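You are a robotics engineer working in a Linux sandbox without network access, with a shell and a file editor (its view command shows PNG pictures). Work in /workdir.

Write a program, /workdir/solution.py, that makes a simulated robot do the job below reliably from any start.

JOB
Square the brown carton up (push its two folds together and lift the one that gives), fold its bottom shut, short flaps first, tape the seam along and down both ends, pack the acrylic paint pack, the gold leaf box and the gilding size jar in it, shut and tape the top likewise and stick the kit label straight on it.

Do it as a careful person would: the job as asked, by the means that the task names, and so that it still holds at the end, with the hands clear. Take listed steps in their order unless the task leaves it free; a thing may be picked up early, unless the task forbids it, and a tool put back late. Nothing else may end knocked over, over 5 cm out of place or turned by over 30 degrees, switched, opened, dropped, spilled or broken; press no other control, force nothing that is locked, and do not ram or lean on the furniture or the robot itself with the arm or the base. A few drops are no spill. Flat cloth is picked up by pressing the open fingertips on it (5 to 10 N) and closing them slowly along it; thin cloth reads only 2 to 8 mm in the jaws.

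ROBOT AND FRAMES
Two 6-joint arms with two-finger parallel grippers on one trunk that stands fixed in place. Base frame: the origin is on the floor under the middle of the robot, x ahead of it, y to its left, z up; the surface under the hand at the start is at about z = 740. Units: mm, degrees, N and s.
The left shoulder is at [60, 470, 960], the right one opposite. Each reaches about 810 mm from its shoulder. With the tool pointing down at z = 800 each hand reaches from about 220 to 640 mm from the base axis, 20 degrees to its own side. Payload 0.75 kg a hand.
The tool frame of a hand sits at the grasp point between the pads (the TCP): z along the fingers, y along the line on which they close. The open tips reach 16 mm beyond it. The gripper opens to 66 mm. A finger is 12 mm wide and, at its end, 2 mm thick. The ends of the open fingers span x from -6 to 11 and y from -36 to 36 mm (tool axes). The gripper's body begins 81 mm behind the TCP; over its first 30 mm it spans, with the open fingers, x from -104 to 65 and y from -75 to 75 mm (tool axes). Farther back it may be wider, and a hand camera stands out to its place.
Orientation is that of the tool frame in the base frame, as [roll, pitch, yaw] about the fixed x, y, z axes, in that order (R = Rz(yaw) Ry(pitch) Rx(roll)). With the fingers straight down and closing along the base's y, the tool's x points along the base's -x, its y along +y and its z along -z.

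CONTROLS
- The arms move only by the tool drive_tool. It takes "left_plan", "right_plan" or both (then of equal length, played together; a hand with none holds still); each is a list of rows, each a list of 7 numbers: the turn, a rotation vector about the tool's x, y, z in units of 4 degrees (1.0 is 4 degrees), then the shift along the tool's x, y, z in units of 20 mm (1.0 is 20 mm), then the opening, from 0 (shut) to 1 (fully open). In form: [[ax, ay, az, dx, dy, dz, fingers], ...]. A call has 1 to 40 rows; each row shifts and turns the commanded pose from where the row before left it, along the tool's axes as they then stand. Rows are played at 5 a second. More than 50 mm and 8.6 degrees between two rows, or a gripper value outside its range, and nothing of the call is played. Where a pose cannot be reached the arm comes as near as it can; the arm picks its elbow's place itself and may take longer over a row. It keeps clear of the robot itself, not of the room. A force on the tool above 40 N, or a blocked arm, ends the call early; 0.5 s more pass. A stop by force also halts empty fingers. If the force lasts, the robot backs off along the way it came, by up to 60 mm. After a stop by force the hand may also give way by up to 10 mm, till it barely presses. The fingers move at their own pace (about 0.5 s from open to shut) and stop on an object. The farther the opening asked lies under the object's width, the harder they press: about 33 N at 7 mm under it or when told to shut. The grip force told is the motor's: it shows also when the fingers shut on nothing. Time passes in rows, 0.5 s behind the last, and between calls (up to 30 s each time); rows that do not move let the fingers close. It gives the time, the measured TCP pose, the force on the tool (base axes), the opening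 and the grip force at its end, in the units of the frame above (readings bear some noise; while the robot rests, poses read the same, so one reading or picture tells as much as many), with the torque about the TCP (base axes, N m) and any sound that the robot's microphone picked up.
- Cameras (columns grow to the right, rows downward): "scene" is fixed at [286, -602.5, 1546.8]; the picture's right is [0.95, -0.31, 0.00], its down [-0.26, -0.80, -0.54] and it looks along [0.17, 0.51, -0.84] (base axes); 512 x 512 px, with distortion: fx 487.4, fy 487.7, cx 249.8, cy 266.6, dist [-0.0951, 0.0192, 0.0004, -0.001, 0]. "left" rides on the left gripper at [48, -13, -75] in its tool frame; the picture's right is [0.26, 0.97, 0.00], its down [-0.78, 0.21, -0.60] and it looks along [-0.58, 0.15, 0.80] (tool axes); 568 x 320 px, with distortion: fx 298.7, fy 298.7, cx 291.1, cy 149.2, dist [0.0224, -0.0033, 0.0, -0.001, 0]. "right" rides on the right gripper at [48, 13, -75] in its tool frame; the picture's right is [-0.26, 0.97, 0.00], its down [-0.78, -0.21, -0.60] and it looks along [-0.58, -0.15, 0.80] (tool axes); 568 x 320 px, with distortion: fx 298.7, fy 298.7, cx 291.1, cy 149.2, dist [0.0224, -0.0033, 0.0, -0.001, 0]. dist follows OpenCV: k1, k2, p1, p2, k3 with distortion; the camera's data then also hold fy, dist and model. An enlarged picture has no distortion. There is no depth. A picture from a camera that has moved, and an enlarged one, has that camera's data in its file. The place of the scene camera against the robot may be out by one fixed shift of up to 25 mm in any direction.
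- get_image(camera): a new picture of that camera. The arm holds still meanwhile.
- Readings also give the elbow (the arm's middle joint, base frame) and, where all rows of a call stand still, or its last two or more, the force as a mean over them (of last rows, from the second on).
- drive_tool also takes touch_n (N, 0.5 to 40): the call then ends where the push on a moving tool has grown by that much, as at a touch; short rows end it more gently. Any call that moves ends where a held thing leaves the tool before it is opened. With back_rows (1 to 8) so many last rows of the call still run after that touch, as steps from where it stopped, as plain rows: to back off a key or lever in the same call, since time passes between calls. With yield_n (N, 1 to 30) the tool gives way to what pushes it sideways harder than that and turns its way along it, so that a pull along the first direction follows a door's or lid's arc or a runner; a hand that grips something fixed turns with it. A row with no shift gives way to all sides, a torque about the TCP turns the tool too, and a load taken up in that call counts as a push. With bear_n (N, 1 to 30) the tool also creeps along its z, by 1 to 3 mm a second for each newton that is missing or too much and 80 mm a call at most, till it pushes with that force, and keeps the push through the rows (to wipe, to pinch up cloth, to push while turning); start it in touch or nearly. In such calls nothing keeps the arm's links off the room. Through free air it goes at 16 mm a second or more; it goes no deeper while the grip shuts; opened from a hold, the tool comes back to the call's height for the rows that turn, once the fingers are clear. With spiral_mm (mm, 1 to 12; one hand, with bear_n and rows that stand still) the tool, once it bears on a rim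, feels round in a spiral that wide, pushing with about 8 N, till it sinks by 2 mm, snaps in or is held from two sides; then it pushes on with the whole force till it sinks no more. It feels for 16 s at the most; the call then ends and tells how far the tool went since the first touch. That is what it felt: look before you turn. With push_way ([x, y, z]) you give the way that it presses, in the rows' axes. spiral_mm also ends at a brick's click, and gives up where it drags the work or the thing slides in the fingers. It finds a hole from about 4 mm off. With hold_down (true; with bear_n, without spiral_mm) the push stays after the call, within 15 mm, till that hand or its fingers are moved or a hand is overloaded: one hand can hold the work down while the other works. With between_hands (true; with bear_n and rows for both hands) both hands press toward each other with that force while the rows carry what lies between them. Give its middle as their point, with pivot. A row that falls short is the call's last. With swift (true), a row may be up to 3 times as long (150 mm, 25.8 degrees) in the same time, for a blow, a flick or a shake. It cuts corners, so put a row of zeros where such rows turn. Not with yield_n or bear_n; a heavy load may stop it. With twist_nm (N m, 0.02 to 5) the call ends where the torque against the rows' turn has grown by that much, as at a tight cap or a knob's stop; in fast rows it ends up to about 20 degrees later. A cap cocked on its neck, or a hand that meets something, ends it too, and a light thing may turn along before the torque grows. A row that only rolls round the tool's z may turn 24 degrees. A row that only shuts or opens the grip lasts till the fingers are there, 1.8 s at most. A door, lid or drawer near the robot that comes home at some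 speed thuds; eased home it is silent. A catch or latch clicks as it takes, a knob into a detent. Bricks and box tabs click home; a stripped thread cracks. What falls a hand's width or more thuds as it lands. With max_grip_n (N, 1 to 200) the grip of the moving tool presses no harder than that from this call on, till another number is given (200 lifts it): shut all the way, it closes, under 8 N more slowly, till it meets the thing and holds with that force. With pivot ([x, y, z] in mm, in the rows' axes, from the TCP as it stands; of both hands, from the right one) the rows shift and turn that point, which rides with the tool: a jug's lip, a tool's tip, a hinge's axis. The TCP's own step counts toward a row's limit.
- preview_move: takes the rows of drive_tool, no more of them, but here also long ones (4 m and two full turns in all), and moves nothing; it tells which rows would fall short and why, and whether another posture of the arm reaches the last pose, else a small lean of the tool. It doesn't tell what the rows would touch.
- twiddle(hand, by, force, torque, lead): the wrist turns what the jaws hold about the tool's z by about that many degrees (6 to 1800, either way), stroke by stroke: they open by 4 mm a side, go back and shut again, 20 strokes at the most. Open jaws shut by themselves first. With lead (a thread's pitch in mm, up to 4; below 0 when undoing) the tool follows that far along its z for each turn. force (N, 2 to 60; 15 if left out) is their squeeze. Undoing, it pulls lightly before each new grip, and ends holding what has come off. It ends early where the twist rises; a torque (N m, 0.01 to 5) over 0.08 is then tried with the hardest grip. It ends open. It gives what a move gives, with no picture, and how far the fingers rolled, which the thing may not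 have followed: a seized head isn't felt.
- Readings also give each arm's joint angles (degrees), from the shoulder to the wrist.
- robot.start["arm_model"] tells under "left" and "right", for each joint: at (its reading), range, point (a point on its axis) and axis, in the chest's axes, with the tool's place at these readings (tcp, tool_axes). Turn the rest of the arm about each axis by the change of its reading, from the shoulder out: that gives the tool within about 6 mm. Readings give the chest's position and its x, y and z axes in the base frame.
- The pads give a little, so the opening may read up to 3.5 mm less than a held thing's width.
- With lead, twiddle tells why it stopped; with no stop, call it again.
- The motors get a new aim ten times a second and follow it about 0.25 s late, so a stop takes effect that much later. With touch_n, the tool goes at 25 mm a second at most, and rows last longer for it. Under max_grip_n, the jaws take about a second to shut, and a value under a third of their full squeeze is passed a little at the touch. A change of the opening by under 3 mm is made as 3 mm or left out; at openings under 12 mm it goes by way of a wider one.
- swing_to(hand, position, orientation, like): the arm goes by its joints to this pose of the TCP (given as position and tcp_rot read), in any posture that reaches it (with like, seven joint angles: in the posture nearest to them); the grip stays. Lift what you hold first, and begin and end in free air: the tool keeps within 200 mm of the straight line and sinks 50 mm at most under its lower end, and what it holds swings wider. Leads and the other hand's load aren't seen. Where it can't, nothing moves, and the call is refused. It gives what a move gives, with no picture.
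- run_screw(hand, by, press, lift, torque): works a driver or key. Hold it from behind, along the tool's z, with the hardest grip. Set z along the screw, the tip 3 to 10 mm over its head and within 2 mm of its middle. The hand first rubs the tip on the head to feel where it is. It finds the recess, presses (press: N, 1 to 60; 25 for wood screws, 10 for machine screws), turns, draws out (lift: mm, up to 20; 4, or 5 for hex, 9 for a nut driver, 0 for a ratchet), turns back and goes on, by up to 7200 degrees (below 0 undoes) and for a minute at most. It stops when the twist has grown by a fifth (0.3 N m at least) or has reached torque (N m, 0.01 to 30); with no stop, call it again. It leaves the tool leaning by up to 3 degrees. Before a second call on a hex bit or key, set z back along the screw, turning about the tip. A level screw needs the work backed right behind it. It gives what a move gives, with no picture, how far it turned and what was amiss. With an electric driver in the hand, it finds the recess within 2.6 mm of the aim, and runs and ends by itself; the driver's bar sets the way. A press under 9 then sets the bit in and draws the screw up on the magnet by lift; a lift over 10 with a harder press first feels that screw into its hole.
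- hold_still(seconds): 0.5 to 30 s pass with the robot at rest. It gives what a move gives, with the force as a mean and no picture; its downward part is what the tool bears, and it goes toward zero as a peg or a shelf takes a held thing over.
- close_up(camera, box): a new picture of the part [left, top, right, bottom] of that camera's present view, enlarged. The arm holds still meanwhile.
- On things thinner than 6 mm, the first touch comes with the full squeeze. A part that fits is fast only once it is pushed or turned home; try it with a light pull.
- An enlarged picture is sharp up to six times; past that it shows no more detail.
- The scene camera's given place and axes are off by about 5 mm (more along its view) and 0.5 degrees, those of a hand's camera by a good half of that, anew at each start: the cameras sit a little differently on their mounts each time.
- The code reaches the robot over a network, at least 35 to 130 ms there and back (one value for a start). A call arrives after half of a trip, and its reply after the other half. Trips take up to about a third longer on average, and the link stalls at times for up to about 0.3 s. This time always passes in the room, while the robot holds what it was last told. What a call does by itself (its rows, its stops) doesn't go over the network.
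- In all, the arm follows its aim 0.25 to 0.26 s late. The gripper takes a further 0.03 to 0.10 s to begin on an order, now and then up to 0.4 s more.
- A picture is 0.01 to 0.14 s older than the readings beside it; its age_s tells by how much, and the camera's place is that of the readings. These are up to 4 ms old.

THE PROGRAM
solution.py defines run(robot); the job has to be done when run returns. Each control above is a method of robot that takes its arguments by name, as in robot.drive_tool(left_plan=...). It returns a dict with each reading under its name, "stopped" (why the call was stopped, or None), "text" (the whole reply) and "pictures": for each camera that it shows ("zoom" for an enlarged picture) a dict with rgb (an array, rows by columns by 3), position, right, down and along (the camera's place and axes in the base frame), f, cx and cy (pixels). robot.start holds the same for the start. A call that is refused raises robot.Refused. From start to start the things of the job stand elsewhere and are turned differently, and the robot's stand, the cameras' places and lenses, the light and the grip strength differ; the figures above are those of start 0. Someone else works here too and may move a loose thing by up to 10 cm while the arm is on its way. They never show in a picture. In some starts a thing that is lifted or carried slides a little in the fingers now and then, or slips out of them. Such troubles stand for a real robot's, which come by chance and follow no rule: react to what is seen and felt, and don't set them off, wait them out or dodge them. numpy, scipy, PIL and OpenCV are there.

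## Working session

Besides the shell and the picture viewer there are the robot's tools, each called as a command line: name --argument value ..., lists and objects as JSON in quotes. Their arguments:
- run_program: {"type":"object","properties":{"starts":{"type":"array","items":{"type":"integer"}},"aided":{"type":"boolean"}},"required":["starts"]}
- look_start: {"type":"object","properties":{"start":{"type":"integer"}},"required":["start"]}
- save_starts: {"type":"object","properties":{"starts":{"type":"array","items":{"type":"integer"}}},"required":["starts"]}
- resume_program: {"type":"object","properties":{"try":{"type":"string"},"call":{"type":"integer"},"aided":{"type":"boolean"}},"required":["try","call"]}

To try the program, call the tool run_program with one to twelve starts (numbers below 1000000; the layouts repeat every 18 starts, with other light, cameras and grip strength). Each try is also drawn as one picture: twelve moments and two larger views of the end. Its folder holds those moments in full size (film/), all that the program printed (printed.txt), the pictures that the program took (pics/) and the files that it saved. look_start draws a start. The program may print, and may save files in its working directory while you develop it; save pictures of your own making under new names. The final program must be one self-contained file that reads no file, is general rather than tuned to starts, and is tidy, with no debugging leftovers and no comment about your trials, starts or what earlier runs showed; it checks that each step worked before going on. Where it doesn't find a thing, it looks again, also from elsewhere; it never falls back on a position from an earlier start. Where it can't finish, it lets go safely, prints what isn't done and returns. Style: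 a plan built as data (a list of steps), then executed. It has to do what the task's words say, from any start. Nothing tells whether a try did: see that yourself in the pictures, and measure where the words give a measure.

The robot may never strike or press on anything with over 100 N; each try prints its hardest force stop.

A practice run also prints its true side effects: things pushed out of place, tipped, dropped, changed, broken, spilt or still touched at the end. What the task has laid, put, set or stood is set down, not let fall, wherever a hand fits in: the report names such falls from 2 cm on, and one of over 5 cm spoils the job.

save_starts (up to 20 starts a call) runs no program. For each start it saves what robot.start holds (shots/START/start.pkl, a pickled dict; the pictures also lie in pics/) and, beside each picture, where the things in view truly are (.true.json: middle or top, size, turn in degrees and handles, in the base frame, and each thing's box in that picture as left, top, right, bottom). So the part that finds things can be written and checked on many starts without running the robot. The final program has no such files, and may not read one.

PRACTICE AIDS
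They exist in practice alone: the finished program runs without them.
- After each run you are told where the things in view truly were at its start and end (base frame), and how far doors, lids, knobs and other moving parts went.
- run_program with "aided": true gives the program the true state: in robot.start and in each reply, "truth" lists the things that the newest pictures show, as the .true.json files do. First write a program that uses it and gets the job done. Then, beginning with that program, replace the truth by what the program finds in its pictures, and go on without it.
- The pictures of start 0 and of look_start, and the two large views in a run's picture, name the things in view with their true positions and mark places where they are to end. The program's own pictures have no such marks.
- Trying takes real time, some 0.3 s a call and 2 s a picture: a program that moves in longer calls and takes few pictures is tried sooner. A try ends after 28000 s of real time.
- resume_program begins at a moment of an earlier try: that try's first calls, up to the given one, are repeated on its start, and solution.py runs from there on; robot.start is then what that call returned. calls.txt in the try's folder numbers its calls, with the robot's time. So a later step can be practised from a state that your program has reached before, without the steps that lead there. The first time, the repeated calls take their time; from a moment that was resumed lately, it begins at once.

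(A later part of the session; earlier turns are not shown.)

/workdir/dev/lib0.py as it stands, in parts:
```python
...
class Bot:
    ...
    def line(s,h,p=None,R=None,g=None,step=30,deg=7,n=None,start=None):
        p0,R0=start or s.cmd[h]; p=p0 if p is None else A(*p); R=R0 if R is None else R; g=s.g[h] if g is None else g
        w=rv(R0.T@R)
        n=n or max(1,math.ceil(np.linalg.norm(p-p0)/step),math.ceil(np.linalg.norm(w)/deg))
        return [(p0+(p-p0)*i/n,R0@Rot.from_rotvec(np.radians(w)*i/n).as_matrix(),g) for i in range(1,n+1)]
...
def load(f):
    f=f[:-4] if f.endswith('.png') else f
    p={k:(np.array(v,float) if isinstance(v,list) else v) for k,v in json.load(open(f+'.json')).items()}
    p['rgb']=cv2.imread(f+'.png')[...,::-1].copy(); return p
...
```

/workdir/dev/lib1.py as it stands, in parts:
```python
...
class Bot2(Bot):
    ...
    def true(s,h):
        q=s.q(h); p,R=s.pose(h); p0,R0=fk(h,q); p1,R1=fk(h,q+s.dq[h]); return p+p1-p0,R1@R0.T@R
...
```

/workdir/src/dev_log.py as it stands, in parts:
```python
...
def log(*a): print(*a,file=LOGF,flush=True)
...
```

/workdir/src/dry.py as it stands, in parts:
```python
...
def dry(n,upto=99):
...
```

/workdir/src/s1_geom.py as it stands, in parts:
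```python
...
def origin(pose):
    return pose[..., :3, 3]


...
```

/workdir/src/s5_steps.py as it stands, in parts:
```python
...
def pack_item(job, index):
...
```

```bash
cd /workdir; head -c 3000 dev/e2.py; echo; cat dev/sheet.py; ls shots/13 shots/13/pics; cat shots/13/pics/000_scene.json; echo; python - <<'P'
import json
t=json.load(open('/workdir/shots/13/pics/000_scene.true.json'))
for x in t['things']: print(x)
P
grep -n "def project" -A22 dev/lib0.py dev/vis0.py | head -60
```

```text
def run(robot):
    b=Bot(robot); rng=np.random.default_rng(1)
    c=[t for t in robot.start['truth'] if t['name']=='brown carton'][0]
    M=A(*c['centre'])+Rz(c['yaw'])@A(75,0,5)
    park={'left':((150,850,1020),down(70)),'right':((150,-850,1020),down(-70))}
    for h in park: b.swing(h,*park[h])
    sc=b.pic('scene')
    u,v=project(sc,M); b.zoom('scene',[u-115,v-115,u+115,v+115])
    for dx in(-90,90):
        for dy in(-130,0,130):
            u,v=project(sc,M+A(dx,dy,0)); b.zoom('scene',[u-45,v-45,u+45,v+45])
    rec=[]
    for h in('right','left'):
        S=[]
        while len(S)<30:
            e=rng.uniform(35,90); az=rng.uniform(0,360); d=rng.uniform(280,460)
            C=M+d*Rz(az)@Ry(-e)@X
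            p,R=cam_pose(h,C,M,Rz(rng.uniform(0,360))@X+Z*rng.uniform(0,1),rng.uniform(5,12))
            q=ik(h,p,R)
            if not okq(q,6) or q[2]<20: continue
            if abs(q[3])>90:
                q=ik(h,p,R,True)
                if not okq(q,6): continue
            P=p+hand_points()@R.T
            if P[:,2].min()<900 or P[:,0].max()>620 or (P[P[:,0]<230][:,2]<960).any() or abs(q[4])<12: continue
            S.append((q,p,R))
        q0=ik(h,*park[h])
        while S:
            i=int(np.argmin([np.abs(s[0]-q0).sum() for s in S])); q0,p,R=S.pop(i)
            try: b.swing(h,p,R,like=[float(x) for x in np.insert(q0,2,0)])
            except robot.Refused as e: print('ref',e); continue
            r=b.took(robot.hold_still(seconds=0.5))
            pic=b.pic(h)
            rec.append(dict(h=h,pic=pic,r={k:v for k,v in r.items() if k.startswith(h)},cmd=(p,R)))
        b.swing(h,*park[h])
    pickle.dump(rec,open('cal.pkl','wb'))

#!/usr/bin/env python3
"""sheet.py out cols cellw files... : contact sheet"""
import sys,cv2,numpy as np,os
out,cols,w=sys.argv[1],int(sys.argv[2]),int(sys.argv[3]); fs=sys.argv[4:]
ims=[]
for f in fs:
    im=cv2.imread(f); s=w/im.shape[1]; im=cv2.resize(im,None,fx=s,fy=s,interpolation=cv2.INTER_AREA if s<1 else cv2.INTER_CUBIC)
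    cv2.putText(im,os.path.basename(f)[:-4],(4,14),0,0.5,(0,255,255),1); ims.append(im)
rows=[]
for i in range(0,len(ims),cols):
    r=ims[i:i+cols]; h=max(x.shape[0] for x in r); c=np.zeros((h,w*cols,3),np.uint8)
    for j,x in enumerate(r): c[:x.shape[0],j*w:j*w+min(w,x.shape[1])]=x[:,:w]
    rows.append(c)
cv2.imwrite('/workdir/v/'+out+'.jpg',np.vstack(rows),[1,90])
shots/13:
pics
start.pkl

shots/13/pics:
000_left.json
000_left.png
000_left.true.json
000_right.json
000_right.png
000_right.true.json
000_scene.json
000_scene.png
000_scene.true.json
{"position": [309.9, -750.8, 1425.4], "right": [0.9841, -0.1778, 0.0], "down": [-0.1241, -0.6869, -0.7161], "along": [0.1274, 0.7047, -0.698], "f": 454.0, "cx": 249.8, "cy": 266.6, "fy": 454.2, "dist": [-0.0951, 0.0192, 0.0004, -0.001, 0], "model": "radial", "age_s": 0.063}
{'name': 'brown carton', 'centre': [410.0, -125.0, 742.0], 'size': [210.0, 101.0, 4.0], 'yaw': -90.0, 'tilt': 0, 'foot_top_z': [740.0, 743.0]}
{'name': 'acrylic paint pack', 'centre': [320.0, 199.0, 754.0], 'size': [110.0, 52.0, 28.0], 'yaw': 149.0, 'tilt': 0, 'foot_top_z': [740.0, 768.0], 'box': [171, 183, 220, 212]}
{'name': 'brown carton inside', 'top': [365.0, -125.0, 818.0], 'size': [198.0, 138.0], 'yaw': -90.0}
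{'name': 'gold leaf box', 'centre': [301.0, 39.0, 756.0], 'size': [85.0, 50.0, 32.0], 'yaw': 50.0, 'tilt': 0, 'foot_top_z': [740.0, 772.0], 'box': [172, 219, 213, 258]}
{'name': 'gilding size jar', 'centre': [423.0, 211.0, 760.0], 'size': [48.0, 48.0, 41.0], 'yaw': 166.0, 'tilt': 0, 'foot_top_z': [740.0, 781.0], 'box': [226, 177, 244, 200]}
{'name': 'kit label', 'centre': [505.0, 90.0, 815.0], 'size': [76.0, 114.0, 0.0], 'yaw': -90.0, 'tilt': 0, 'foot_top_z': [814.0, 816.0], 'box': [251, 183, 306, 207]}
{'name': 'brown carton left bottom flap', 'centre': [325.0, -95.0, 748.0], 'handles': [[295.0, -119.0, 749.0]], 'moves': 'turns', 'axis': [0.0, -1.0, 0.03], 'pivot': [363.0, -95.0, 748.0], 'now': 0.0, 'shut_open': [90.0, 0.0], 'box': [190, 256, 234, 309]}
{'name': 'brown carton front bottom flap', 'centre': [321.0, -125.0, 742.0], 'handles': [[291.0, -91.0, 742.0]], 'moves': 'turns', 'axis': [0.0, 1.0, 0.0], 'pivot': [359.0, -125.0, 742.0], 'now': 0.0, 'shut_open': [90.0, 0.0], 'box': [188, 261, 232, 311]}
{'name': 'brown carton left wall', 'centre': [410.0, -95.0, 748.0], 'moves': 'turns', 'axis': [-1.0, 0.0, 0.0], 'pivot': [410.0, -170.0, 749.0], 'now': 2.0, 'shut_open': [90.0, 0.0], 'box': [224, 251, 281, 304]}
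{'name': 'brown carton back bottom flap', 'centre': [321.0, -275.0, 751.0], 'handles': [[292.0, -309.0, 751.0]], 'moves': 'turns', 'axis': [0.0, -1.0, 0.0], 'pivot': [359.0, -275.0, 751.0], 'now': 0.0, 'shut_open': [90.0, 0.0], 'box': [194, 306, 251, 407]}
{'name': 'brown carton back wall', 'centre': [410.0, -275.0, 751.0], 'moves': 'turns', 'axis': [-1.0, 0.0, 0.0], 'pivot': [410.0, -380.0, 749.0], 'now': 178.0, 'shut_open': [90.0, 0.0], 'box': [232, 298, 312, 401]}
{'name': 'brown carton right bottom flap', 'centre': [325.0, -305.0, 744.0], 'handles': [[295.0, -281.0, 744.0]], 'moves': 'turns', 'axis': [0.0, 1.0, -0.03], 'pivot': [363.0, -305.0, 744.0], 'now': -0.0, 'shut_open': [90.0, 0.0], 'box': [207, 400, 251, 408]}
{'name': 'brown carton left top flap', 'centre': [495.0, -95.0, 748.0], 'handles': [[525.0, -95.0, 748.0]], 'moves': 'turns', 'axis': [0.0, 1.0, -0.03], 'pivot': [457.0, -95.0, 748.0], 'now': 0.0, 'shut_open': [90.0, 0.0], 'box': [267, 247, 318, 298]}
{'name': 'label feeder', 'centre': [531.0, 90.0, 777.0], 'size': [120.0, 118.0, 75.0], 'yaw': -90.0, 'tilt': 0, 'foot_top_z': [740.0, 815.0], 'box': [260, 178, 320, 236]}
{'name': 'brown carton front top flap', 'centre': [499.0, -125.0, 742.0], 'handles': [[529.0, -125.0, 742.0]], 'moves': 'turns', 'axis': [0.0, -1.0, 0.0], 'pivot': [461.0, -125.0, 742.0], 'now': 0.0, 'shut_open': [90.0, 0.0], 'box': [284, 248, 318, 299]}
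{'name': 'brown carton right wall', 'centre': [410.0, -305.0, 744.0], 'moves': 'turns', 'axis': [-1.0, 0.0, 0.0], 'pivot': [410.0, -230.0, 743.0], 'now': 2.0, 'shut_open': [90.0, 0.0], 'box': [253, 392, 309, 402]}
dev/lib0.py:61:def project(pic,P):
dev/lib0.py-62-    P=np.asarray(P,float); d=(P-pic['position'])@np.column_stack([pic['right'],pic['down'],pic['along']])
dev/lib0.py-63-    x,y=d[...,0]/d[...,2],d[...,1]/d[...,2]
dev/lib0.py-64-    k=pic.get('dist')
dev/lib0.py-65-    if k is not None:
dev/lib0.py-66-        r2=x*x+y*y; s=1+k[0]*r2+k[1]*r2*r2+k[4]*r2**3
dev/lib0.py-67-        x,y=x*s+2*k[2]*x*y+k[3]*(r2+2*x*x),y*s+k[2]*(r2+2*y*y)+2*k[3]*x*y
dev/lib0.py-68-    return np.stack([pic['f']*x+pic['cx'],pic.get('fy',pic['f'])*y+pic['cy']],-1)
dev/lib0.py-69-SH={'left':A(60,470,960),'right':A(60,-470,960)}
dev/lib0.py-70-SG={'left':-1,'right':1}
dev/lib0.py-71-def Ry(d): c,s=math.cos(math.radians(d)),math.sin(math.radians(d)); return np.array([[c,0,s],[0,1,0],[-s,0,c]])
dev/lib0.py-72-def Rz(d): c,s=math.cos(math.radians(d)),math.sin(math.radians(d)); return np.array([[c,-s,0],[s,c,0],[0,0,1]])
dev/lib0.py-73-def Rx(d): c,s=math.cos(math.radians(d)),math.sin(math.radians(d)); return np.array([[1,0,0],[0,c,-s],[0,s,c]])
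dev/lib0.py-74-LO=A(-175,-104,2,-175,-105,-175); HI=A(175,70,178,175,126,175)
dev/lib0.py-75-def fk(h,q,full=False):
dev/lib0.py-76-    if len(q)==7: q=np.delete(q,2)
dev/lib0.py-77-    s=SG[h]; R=Rz(s*q[0])@Ry(q[1]); e=SH[h]+R@A(59.55,0,300); R=R@Ry(q[2]); w=e+R@A(0,0,300)
dev/lib0.py-78-    R=R@Rz(s*q[3])@Ry(q[4])@Rz(s*q[5]); p=w+R@A(0,0,199.8)
dev/lib0.py-79-    return (p,R,e,w) if full else (p,R)
dev/lib0.py-80-def ik(h,p,R,flip=False):
dev/lib0.py-81-    s=SG[h]; d=A(*p)-R[:,2]*199.8-SH[h]; az=math.degrees(math.atan2(d[1],d[0])); r=math.hypot(d[0],d[1]); D=np.linalg.norm(d)
dev/lib0.py-82-    a=math.hypot(59.55,300); off=math.degrees(math.atan2(59.55,300))
dev/lib0.py-83-    c=(D*D-a*a-9e4)/(600*a)
```

```bash
cd /workdir; python dev/sheet.py a 6 340 $(for i in $(seq 0 17); do echo shots/$i/pics/000_scene.png; done)
```

```text
(no output)
```

View /workdir/v/a.jpg

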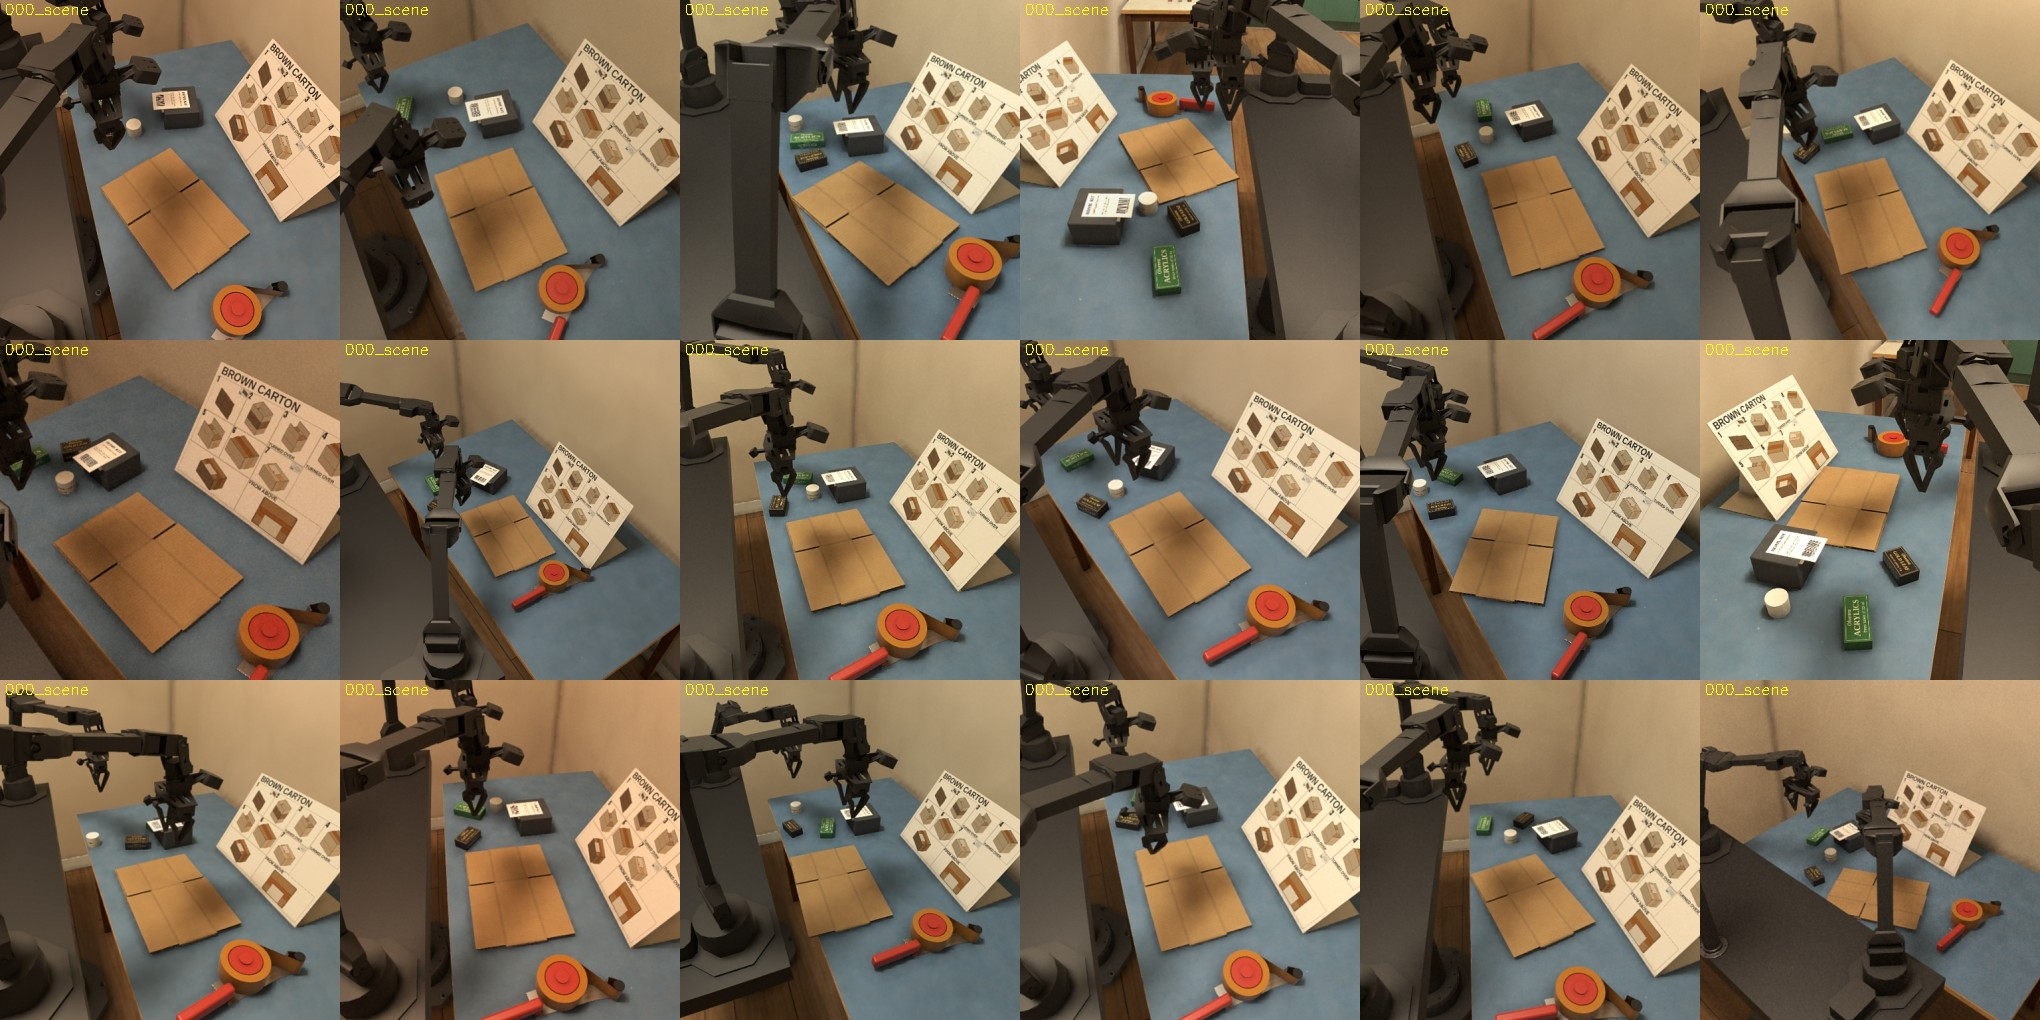

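```bash
cd /workdir/src; export OMP_NUM_THREADS=1 OPENBLAS_NUM_THREADS=1; python dry.py 13 -v; cat > /tmp/p1.py <<'P'
import sys; sys.argv=['x']
exec(open('/workdir/src/dry.py').read())
job=dry(13,12)
import traceback
try: pack_item(job,1)
except Exception: traceback.print_exc()
print(LOG)
for it in job.scene.items: print(it.name, None if it.pose is None else origin(it.pose), None if it.slot is None else origin(it.slot))
print(job.left.joints, origin(job.left.pose), job.right.joints, origin(job.right.pose))
P
python /tmp/p1.py
```

```text
find the things                0.0s ly [ 410.  -200.   746.1] x [   0. -100.    0.] z [-100.   -0.    0.] sh 2 fl [0. 0.] []
lay the flat carton ready      11.5s ly [ 375.  -235.   746.1] x [   0. -100.    0.] z [-100.   -0.    0.] sh 2 fl [0. 0.] ['square the carton: 10', 'pick up the gold leaf box: 12', 'set the gold leaf box aside: 12']
square the carton up           0.1s ly [ 375.  -160.   818.5] x [   0. -100.    0.] z [-100.   -0.    0.] sh 90 fl [0. 0.] ['square the carton: 11']
stand it bottom up             4.5s up [ 365.  -130.   866.5] az 120.0 tilt 0 sh 90 fl [0. 0. 0. 0.] [0. 0. 0. 0.] ['turn the carton: 11']
fold the short bottom flaps    0.1s up [ 365.  -130.   866.5] az 120.0 tilt 0 sh 90 fl [ 0. 76.  0. 76.] [0. 0. 0. 0.] ['fold the short flaps: 11']
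fold the long bottom flaps     0.2s up [ 365.  -130.   866.5] az 120.0 tilt 0 sh 90 fl [90. 90. 90. 90.] [0. 0. 0. 0.] ['fold the long flaps: 12']
tape the bottom                0.9s up [ 365.  -130.   866.5] az 120.0 tilt 0 sh 90 fl [90. 90. 90. 90.] [0. 0. 0. 0.] ['tape the seam: 12', 'hold the carton: 12', 'lift the hand: 12']
lay it on its side             2.2s ly [355.  -20.  818.5] x [ -0. 100.  -0.] z [100.   0.   0.] sh 90 fl [90.  0.] ['turn the carton: 10', 'pick up the acrylic paint pack: 12', 'set the acrylic paint pack aside: 12', 'pick up the gold leaf box: 12', 'set the gold leaf box aside: 12', 'pick up the gilding size jar: 12', 'set the gilding size jar aside: 12']
stand it top up                0.8s up [345.   10.  792.2] az 90.0 tilt 0 sh 90 fl [0. 0. 0. 0.] [90. 90. 90. 90.] ['turn the carton: 10']
spread the long flaps          0.2s up [345.   10.  792.2] az 90.0 tilt 0 sh 90 fl [-32.   0. -32.   0.] [90. 90. 90. 90.] ['spread the flaps: 12']
spread the short flaps         0.1s up [345.   10.  792.2] az 90.0 tilt 0 sh 90 fl [-32. -32. -32. -32.] [90. 90. 90. 90.] ['spread the flaps: 12']
pack the acrylic paint pack    0.6s up [345.   10.  792.2] az 90.0 tilt 0 sh 90 fl [-32. -32. -32. -32.] [90. 90. 90. 90.] ['pack the acrylic paint pack: 3 l:box[422  10 792]ball22@open', '(array([ 38. ,   0. , -45.2]), array([20.3, -4.9, 69.5]))']
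13 FAIL pack the gold leaf box the left arm finds no free way ['pack the gold leaf box: 3 l:box[345  48 761]ball46@open']
13 ok 21s sim 476s arms 19 (tape the bottom) [(375, -160, -90)] ['pack the acrylic paint pack: 3 l:box[422  10 792]ball22@open', '(array([ 38. ,   0. , -45.2]), array([20.3, -4.9, 69.5]))']
['pack the acrylic paint pack: 3 l:box[422  10 792]ball22@open', '(array([ 38. ,   0. , -45.2]), array([20.3, -4.9, 69.5]))', 'pack the gold leaf box: 3 l:box[345  48 761]ball46@open']
acrylic paint pack None [ 38.    0.  -45.2]
gold leaf box None None
gilding size jar [475. 270. 740.] None
[ 32.4   3.6 133.1 -15.   51.9 132.6] [300. 370. 828.] [48.2 14.7 86.7  8.5 69.9 45.9] [ 345.  -106.1  965. ]Traceback (most recent call last):
  File "/tmp/p1.py", line 5, in <module>
    try: pack_item(job,1)
         ~~~~~~~~~^^^^^^^
  File "s5_steps", line 768, in pack_item
  File "s5_steps", line 717, in move_item
  File "s5_steps", line 19, in approach
  File "s5_steps", line 13, in begin
  File "s2_arm", line 411, in travel
  File "s2_arm", line 304, in find_route
Trouble: the left arm finds no free way
```

```bash
cd /workdir; ls runs/007_start13/pics | head -30; python dev/sheet.py a 4 500 $(ls runs/007_start13/pics/*_right.png | head -6) $(ls runs/007_start13/pics/*_left.png | head -6) $(ls runs/007_start8/pics/*_left.png | head -4) shots/{6,17,3,10}/pics/000_left.png; python - <<'P'
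import json
for n in range(18):
    j=json.load(open(f'/workdir/shots/{n}/pics/000_scene.json')); print(n,j['position'],j['along'],j['f'])
P
```

```text
000_left.json
000_left.png
000_right.json
000_right.png
000_scene.json
000_scene.png
004_scene.json
004_scene.png
005_zoom.json
005_zoom.png
006_zoom.json
006_zoom.png
007_zoom.json
007_zoom.png
008_zoom.json
008_zoom.png
009_zoom.json
009_zoom.png
010_zoom.json
010_zoom.png
011_zoom.json
011_zoom.png
015_right.json
015_right.png
018_right.json
018_right.png
021_right.json
021_right.png
025_right.json
025_right.png
0 [286.0, -602.5, 1546.8] [0.1664, 0.5105, -0.8436] 487.4
1 [370.8, -533.4, 1603.2] [0.226, 0.4194, -0.8792] 501.8
2 [75.6, -666.6, 1355.1] [0.3207, 0.6977, -0.6406] 497.0
3 [335.9, 654.6, 1385.2] [0.0432, -0.7623, -0.6457] 517.9
4 [272.0, -683.5, 1479.6] [0.2317, 0.5948, -0.7698] 457.1
5 [188.2, -512.6, 1541.9] [0.2989, 0.5056, -0.8094] 443.4
6 [152.1, -595.8, 1481.8] [0.4438, 0.4999, -0.7437] 618.5
7 [-89.5, -1004.2, 2051.5] [0.3707, 0.5721, -0.7316] 641.0
8 [260.3, -720.7, 1368.4] [0.2525, 0.7354, -0.6289] 440.8
9 [161.3, -733.4, 1480.3] [0.4097, 0.539, -0.736] 498.2
10 [96.1, -928.4, 1630.2] [0.3621, 0.6712, -0.6468] 641.0
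11 [237.6, 514.1, 1342.4] [0.213, -0.7624, -0.6111] 543.2
12 [219.3, -840.6, 1319.5] [0.3054, 0.7648, -0.5672] 440.6
13 [309.9, -750.8, 1425.4] [0.1274, 0.7047, -0.698] 454.0
14 [186.0, -899.6, 1405.9] [0.2859, 0.6972, -0.6574] 409.1
15 [299.4, -733.1, 1495.2] [0.1924, 0.6045, -0.773] 450.9
16 [356.8, -765.8, 1416.0] [0.12, 0.7685, -0.6286] 444.5
17 [-506.9, -920.5, 1866.6] [0.5804, 0.5193, -0.6273] 641.0
```

View /workdir/v/a.jpg

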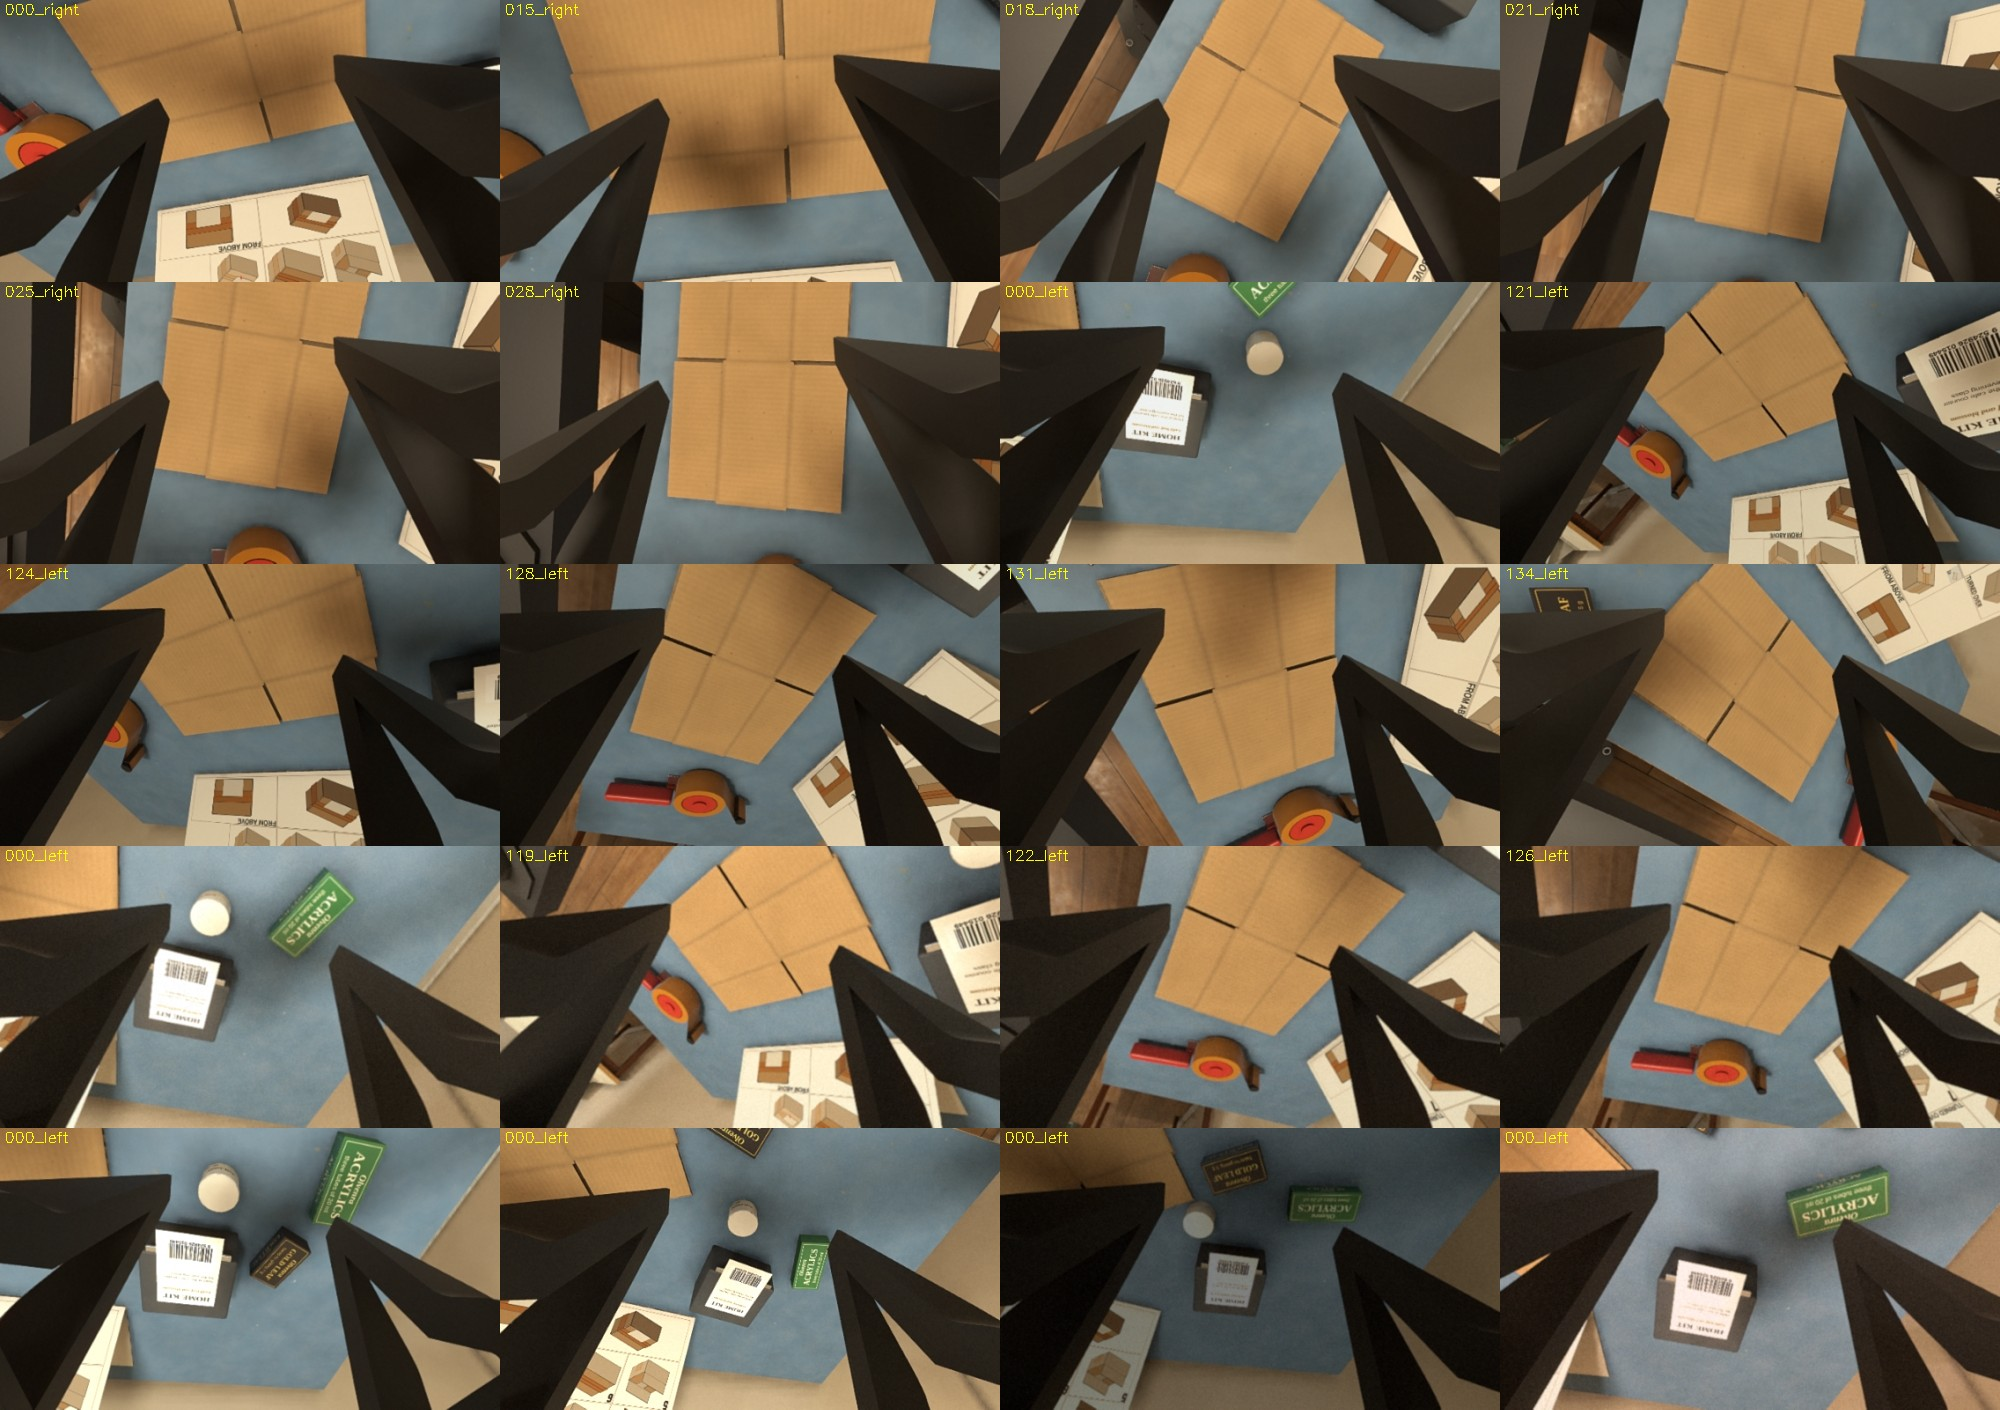

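```bash
cd /workdir; cat > /tmp/c1.py <<'P'
import cv2,numpy as np,glob
def tones(rgb):
    l=np.log(cv2.GaussianBlur(rgb.astype(np.float32),(0,0),.8)+6)
    w=l[...,0]-l[...,2]
    lit=l[...,1]>np.percentile(l[...,1],30)
    lo=np.percentile(w[lit],3)
    t=lit&(w<lo+.15)
    ref=np.median(l[t],0); l=l-ref
    return np.dstack([l[...,0]-l[...,2],l[...,1]-(l[...,0]+l[...,2])/2,l[...,1]]),np.exp(ref)-6,t.mean()
H1=0;H2=0
for n in range(18):
    s=''
    for c in('scene','left','right'):
        rgb=cv2.imread(f'shots/{n}/pics/000_{c}.png')[...,::-1]
        T,ref,sh=tones(rgb); s+=f' {c} {ref.round()} {sh:.2f}'
        T=T.reshape(-1,3)
        H1=H1+np.histogram2d(T[:,1],T[:,0],(360,700),((-1,.8),(-.5,3)))[0]
        H2=H2+np.histogram2d(T[:,2],T[:,0],(360,700),((-2.2,1.4),(-.5,3)))[0]
    print(n,s)
ims=[]
for H,(a,b) in((H1,(-1,.8)),(H2,(-2.2,1.4))):
    im=cv2.applyColorMap((np.log1p(H)/np.log1p(H.max())*255).astype(np.uint8),cv2.COLORMAP_TURBO)[::-1].copy(); im=cv2.resize(im,None,fx=2,fy=1.5)
    for w in np.arange(0,3,.5): x=int((w+.5)*400); cv2.line(im,(x,0),(x,540),(255,255,255),1); cv2.putText(im,str(w),(x+2,14),0,.5,(255,255,255))
    for v in np.arange(-2,1.5,.25 if a==-1 else .5):
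        y=int((b-v)/(b-a)*540); cv2.line(im,(0,y),(1400,y),(160,160,160),1); cv2.putText(im,str(v),(2,y-2),0,.5,(255,255,255))
    ims.append(im)
cv2.imwrite('v/a.jpg',np.vstack(ims))
P
python /tmp/c1.py
```

```text
0  scene [104. 109. 108.] 0.28 left [100. 113. 117.] 0.39 right [ 93. 105. 108.] 0.27
1  scene [ 92. 102. 102.] 0.29 left [137. 156. 158.] 0.47 right [111. 129. 131.] 0.30
2  scene [ 97. 114. 120.] 0.18 left [129. 144. 142.] 0.34 right [ 94. 102. 102.] 0.19
3  scene [116. 130. 133.] 0.29 left [60. 68. 70.] 0.36 right [128. 140. 141.] 0.24
4  scene [ 92. 101. 100.] 0.25 left [121. 133. 138.] 0.44 right [109. 121. 124.] 0.30
5  scene [104. 116. 117.] 0.24 left [118. 131. 132.] 0.35 right [113. 125. 126.] 0.25
6  scene [92. 95. 93.] 0.27 left [119. 139. 145.] 0.36 right [106. 124. 130.] 0.30
7  scene [ 91. 102. 106.] 0.20 left [102. 118. 122.] 0.45 right [109. 116. 113.] 0.32
8  scene [104. 119. 122.] 0.22 left [127. 144. 147.] 0.42 right [121. 138. 140.] 0.27
9  scene [107. 122. 128.] 0.29 left [115. 126. 129.] 0.47 right [119. 135. 143.] 0.23
10  scene [ 96. 112. 119.] 0.25 left [131. 139. 142.] 0.48 right [121. 140. 149.] 0.31
11  scene [123. 137. 137.] 0.31 left [143. 159. 157.] 0.38 right [132. 150. 155.] 0.21
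12  scene [107. 117. 116.] 0.20 left [135. 150. 154.] 0.46 right [124. 142. 142.] 0.22
13  scene [107. 109. 106.] 0.22 left [108. 123. 126.] 0.38 right [106. 119. 121.] 0.23
14  scene [ 93. 109. 114.] 0.22 left [104. 121. 124.] 0.45 right [ 94. 112. 117.] 0.31
15  scene [114. 129. 133.] 0.23 left [112. 129. 131.] 0.41 right [109. 127. 130.] 0.26
16  scene [103. 117. 120.] 0.18 left [134. 153. 157.] 0.35 right [115. 123. 123.] 0.28
17  scene [ 94. 104. 107.] 0.17 left [105. 120. 124.] 0.35 right [106. 123. 127.] 0.27
```

View /workdir/v/a.jpg

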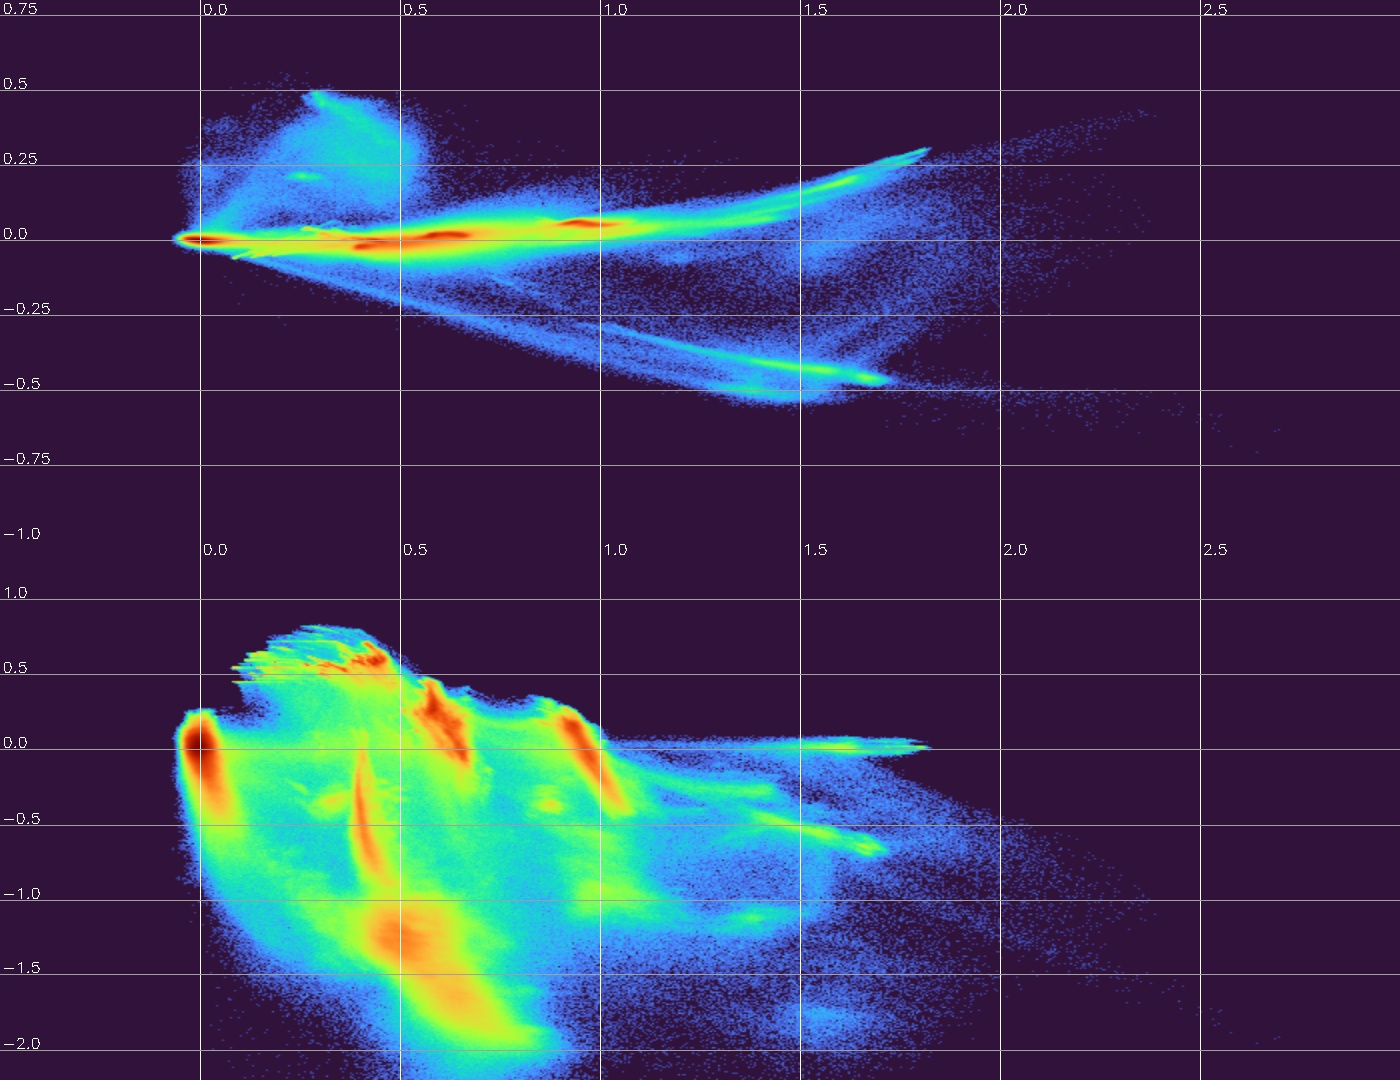

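```bash
cd /workdir; cat dev/gun1.py | head -50; cat shots/13/pics/000_left.json; echo; cat runs/007_start13/pics/005_zoom.json; echo; python - <<'P'
import cv2,glob,numpy as np,pickle
print(cv2.imread('runs/007_start13/pics/005_zoom.png').shape)
for n in range(18):
    s=pickle.load(open(f'shots/{n}/start.pkl','rb')); print(n,s['left_position'],s['right_position'],s['chest position'],s['chest axes'][0])
print(s.keys())
P
```

```text
GRIP=tipat(A(-32,-18,-22.5),aimed(0,65,180)); HELD=(GRIP[0]-A(3,0,0),GRIP[1])
def gun_cloud():
    t=np.radians(np.arange(0,360,20)); ring=lambda c,r,ws:[(c[0]+r*math.cos(a),c[1]+r*math.sin(a),w) for a in t for w in ws]
    return np.array(ring((33,7.5),55,(-25,0,25))+ring((141,-50),12.5,(-27,0,27))+[(u,v,w) for u in range(-153,-20,19) for v in(-29,-7) for w in(-20,20)]+[(129.5,-23.5,w) for w in(-25,0,25)],float)
def take_gun(b,G,yaw,grip=GRIP):
    Rg=Rz(yaw); p,R=G+Rg@grip[0],Rg@grip[1]; h='right'
    enter(b,h,[(p-110*R[:,2],R),(p,R),(p+230*Z,R)]); b.pic('right')
    b.go(h,p-25*R[:,2],R,.55); b.settle(h); b.go(h,p,R,step=10); b.settle(h,n=1)
    b.go(h,g=0,n=4,max_grip_n=200); gunsay(b,'shut',grip)
    b.weight[h]=4; b.com[h]=grip[1].T@(A(5,-10,0)-grip[0]); b.point[h]=grip[1].T@(ROLLER-grip[0])
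    b.go(h,p+40*Z,step=10); gunsay(b,'40',grip); b.go(h,p+230*Z,step=20); gunsay(b,'up',grip)
def gun_pose(T,s,z,a,l=0,grip=HELD): return gun_at(T.at(s,l,z+3.5),gun_axes(T.az,a),grip)
def smooth(h,poses,Q,point,soft,sq=6.):
    """joint path that keeps `point` (tool axes) on the poses' way and gives a little in the turn; soft: tool axis about which it gives most"""
    Q=np.array(Q,float); n=len(Q); D=np.kron(np.diff(np.eye(n),axis=0),np.diag([.3,.3,.3,1,.3,1]))/sq
    for it in range(40):
        H=D.T@D+np.eye(6*n)*max(1e-3,.5**it); g=D.T@(D@Q.ravel()); cost=g@Q.ravel()
        for i,(p,R) in enumerate(poses):
            ax,pt,R1,p1=joints(h,Q[i]); P=p1+R1@point; w=R@soft; Wt=np.eye(3)/.7+np.outer(w,w)*(1/3-1/.7)
            J=np.vstack([np.radians(np.cross(ax,P-pt)).T/.1,Wt@ax.T]); r=np.r_[(P-p-R@point)/.1,Wt@rv(R1@R.T)]
            H[6*i:6*i+6,6*i:6*i+6]+=J.T@J; g[6*i:6*i+6]+=J.T@r; cost+=r@r
        d=-np.linalg.solve(H,g).reshape(n,6); Q+=d
        if np.abs(d).max()<.02: break
    return Q,cost
def stroke_joints(poses,grip=HELD):
    Q=[]
    for p,R in poses:
        q=ik('right',p,R); M=(Rz(q[0])@Ry(q[1]+q[2]+90-90)@Rz(90)).T@R; q5=math.degrees(math.atan2(M[0,2],M[2,2])); M=Ry(q5).T@M
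        Q.append([*q[:3],90,q5,math.degrees(math.atan2(M[1,0],M[0,0]))])
    out=[smooth('right',poses,q,grip[1].T@(ROLLER-grip[0]),grip[1].T@Z) for q in(Q,[ik('right',*p) for p in poses])]
    print('costs',[round(c) for _,c in out])
    return min((o for o in out if all(okq(q,3) for q in o[0])),key=lambda o:o[1])[0]
def run_q(b,h,Q,F=None,**k):
    rows=[]
    for i,q in enumerate(Q):
        if F is not None: b.force[h]=F[i]
        rows.append((*b.command_q(h,q),b.g[h]))
    r=b.play({h:rows},**k)
    if r['stopped']: cart(b,'stop'); b.say('stop'); raise RuntimeError('stopped')
    return r
def glide(b,h,q1):
    q0=b.qd[h]+b.dq[h]; n=int(max(np.abs(q1-q0)/A(2.5,2.5,2.5,4,4,4)))+1
    return run_q(b,h,[q0+(q1-q0)*k for k in np.arange(1,n+1)/n])
{"position": [274.1, 132.8, 1090.6], "right": [-0.2524, 0.9674, 0.0216], "down": [0.7856, 0.1917, 0.5884], "along": [0.565, 0.1656, -0.8083], "f": 298.7, "cx": 291.1, "cy": 149.2, "fy": 298.7, "dist": [0.0224, -0.0033, 0.0, -0.001, 0], "model": "radial", "age_s": 0.034}
{"position": [309.9, -750.8, 1425.4], "right": [0.9841, -0.1778, 0.0], "down": [-0.1241, -0.6869, -0.7161], "along": [0.1274, 0.7047, -0.698], "f": 992.1, "cx": 254.9, "cy": 145.4, "age_s": 0.047}
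(512, 512, 3)
0 [342.4, 87.5, 997.5] [307.4, -174.5, 1063.7] [-0.2, -0.1, 960.0] [1.0, 0.0004, 0.0]
1 [383.4, 164.2, 972.4] [363.5, -205.6, 1033.3] [-0.0, 0.0, 960.0] [1.0, 0.0004, 0.0]
2 [313.3, 165.4, 1035.9] [339.0, -97.2, 1032.5] [-0.1, 0.1, 959.8] [1.0, 0.0004, 0.0]
3 [275.3, 89.9, 1075.1] [329.5, -125.2, 981.1] [-0.1, 0.0, 959.8] [1.0, 0.0, 0.0]
4 [337.9, 101.7, 977.1] [261.4, -124.3, 1071.9] [0.1, -0.0, 959.9] [1.0, 0.0, 0.0]
5 [310.5, 169.8, 1068.1] [284.7, -42.4, 1066.8] [-0.1, 0.1, 960.1] [1.0, 0.0, 0.0]
6 [376.9, 179.7, 994.1] [282.7, -58.1, 1053.1] [-0.1, 0.1, 960.0] [1.0, 0.0, 0.0]
7 [401.7, 261.7, 969.1] [349.7, -35.6, 990.1] [0.0, -0.0, 959.8] [1.0, 0.0, 0.0]
8 [374.8, 184.1, 1012.7] [329.7, -126.4, 994.7] [-0.1, -0.0, 960.0] [1.0, 0.0, 0.0]
9 [336.5, 105.5, 991.9] [384.9, -243.1, 1048.1] [0.1, 0.0, 960.0] [1.0, 0.0, 0.0]
10 [371.1, 191.2, 977.8] [272.4, -94.9, 1072.9] [0.0, -0.0, 960.0] [1.0, 0.0, 0.0]
11 [287.4, 31.8, 1064.6] [344.6, -236.0, 1019.8] [0.0, -0.0, 960.0] [1.0, 0.0, 0.0]
12 [341.8, 88.3, 981.7] [443.0, -295.2, 981.9] [-0.1, -0.1, 960.1] [1.0, 0.0, 0.0]
13 [322.0, 147.1, 1015.3] [324.1, -140.5, 1016.5] [0.0, 0.0, 959.9] [1.0, 0.0004, 0.0]
14 [351.8, 26.5, 1000.9] [422.5, -345.0, 1041.8] [-0.1, 0.1, 960.1] [1.0, 0.0, 0.0]
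15 [346.8, 62.6, 995.9] [370.6, -245.0, 975.5] [0.1, 0.1, 960.0] [1.0, 0.0, 0.0]
16 [361.3, 210.3, 1034.3] [278.3, -75.5, 1070.0] [-0.1, -0.1, 960.1] [1.0, 0.0004, 0.0]
17 [275.0, 91.6, 1068.4] [390.2, -146.7, 978.1] [-0.1, 0.1, 960.0] [1.0, 0.0, 0.0]
dict_keys(['stopped', 'text', 'time', 'left_position', 'left_tcp_rot', 'left_force', 'left_wrist_torque', 'left_gripper_width', 'left_grip_force', 'left_joint angles', 'left_elbow', 'right_position', 'right_tcp_rot', 'right_force', 'right_wrist_torque', 'right_gripper_width', 'right_grip_force', 'right_joint angles', 'right_elbow', 'chest position', 'chest axes', 'pictures', 'arm_model'])
```

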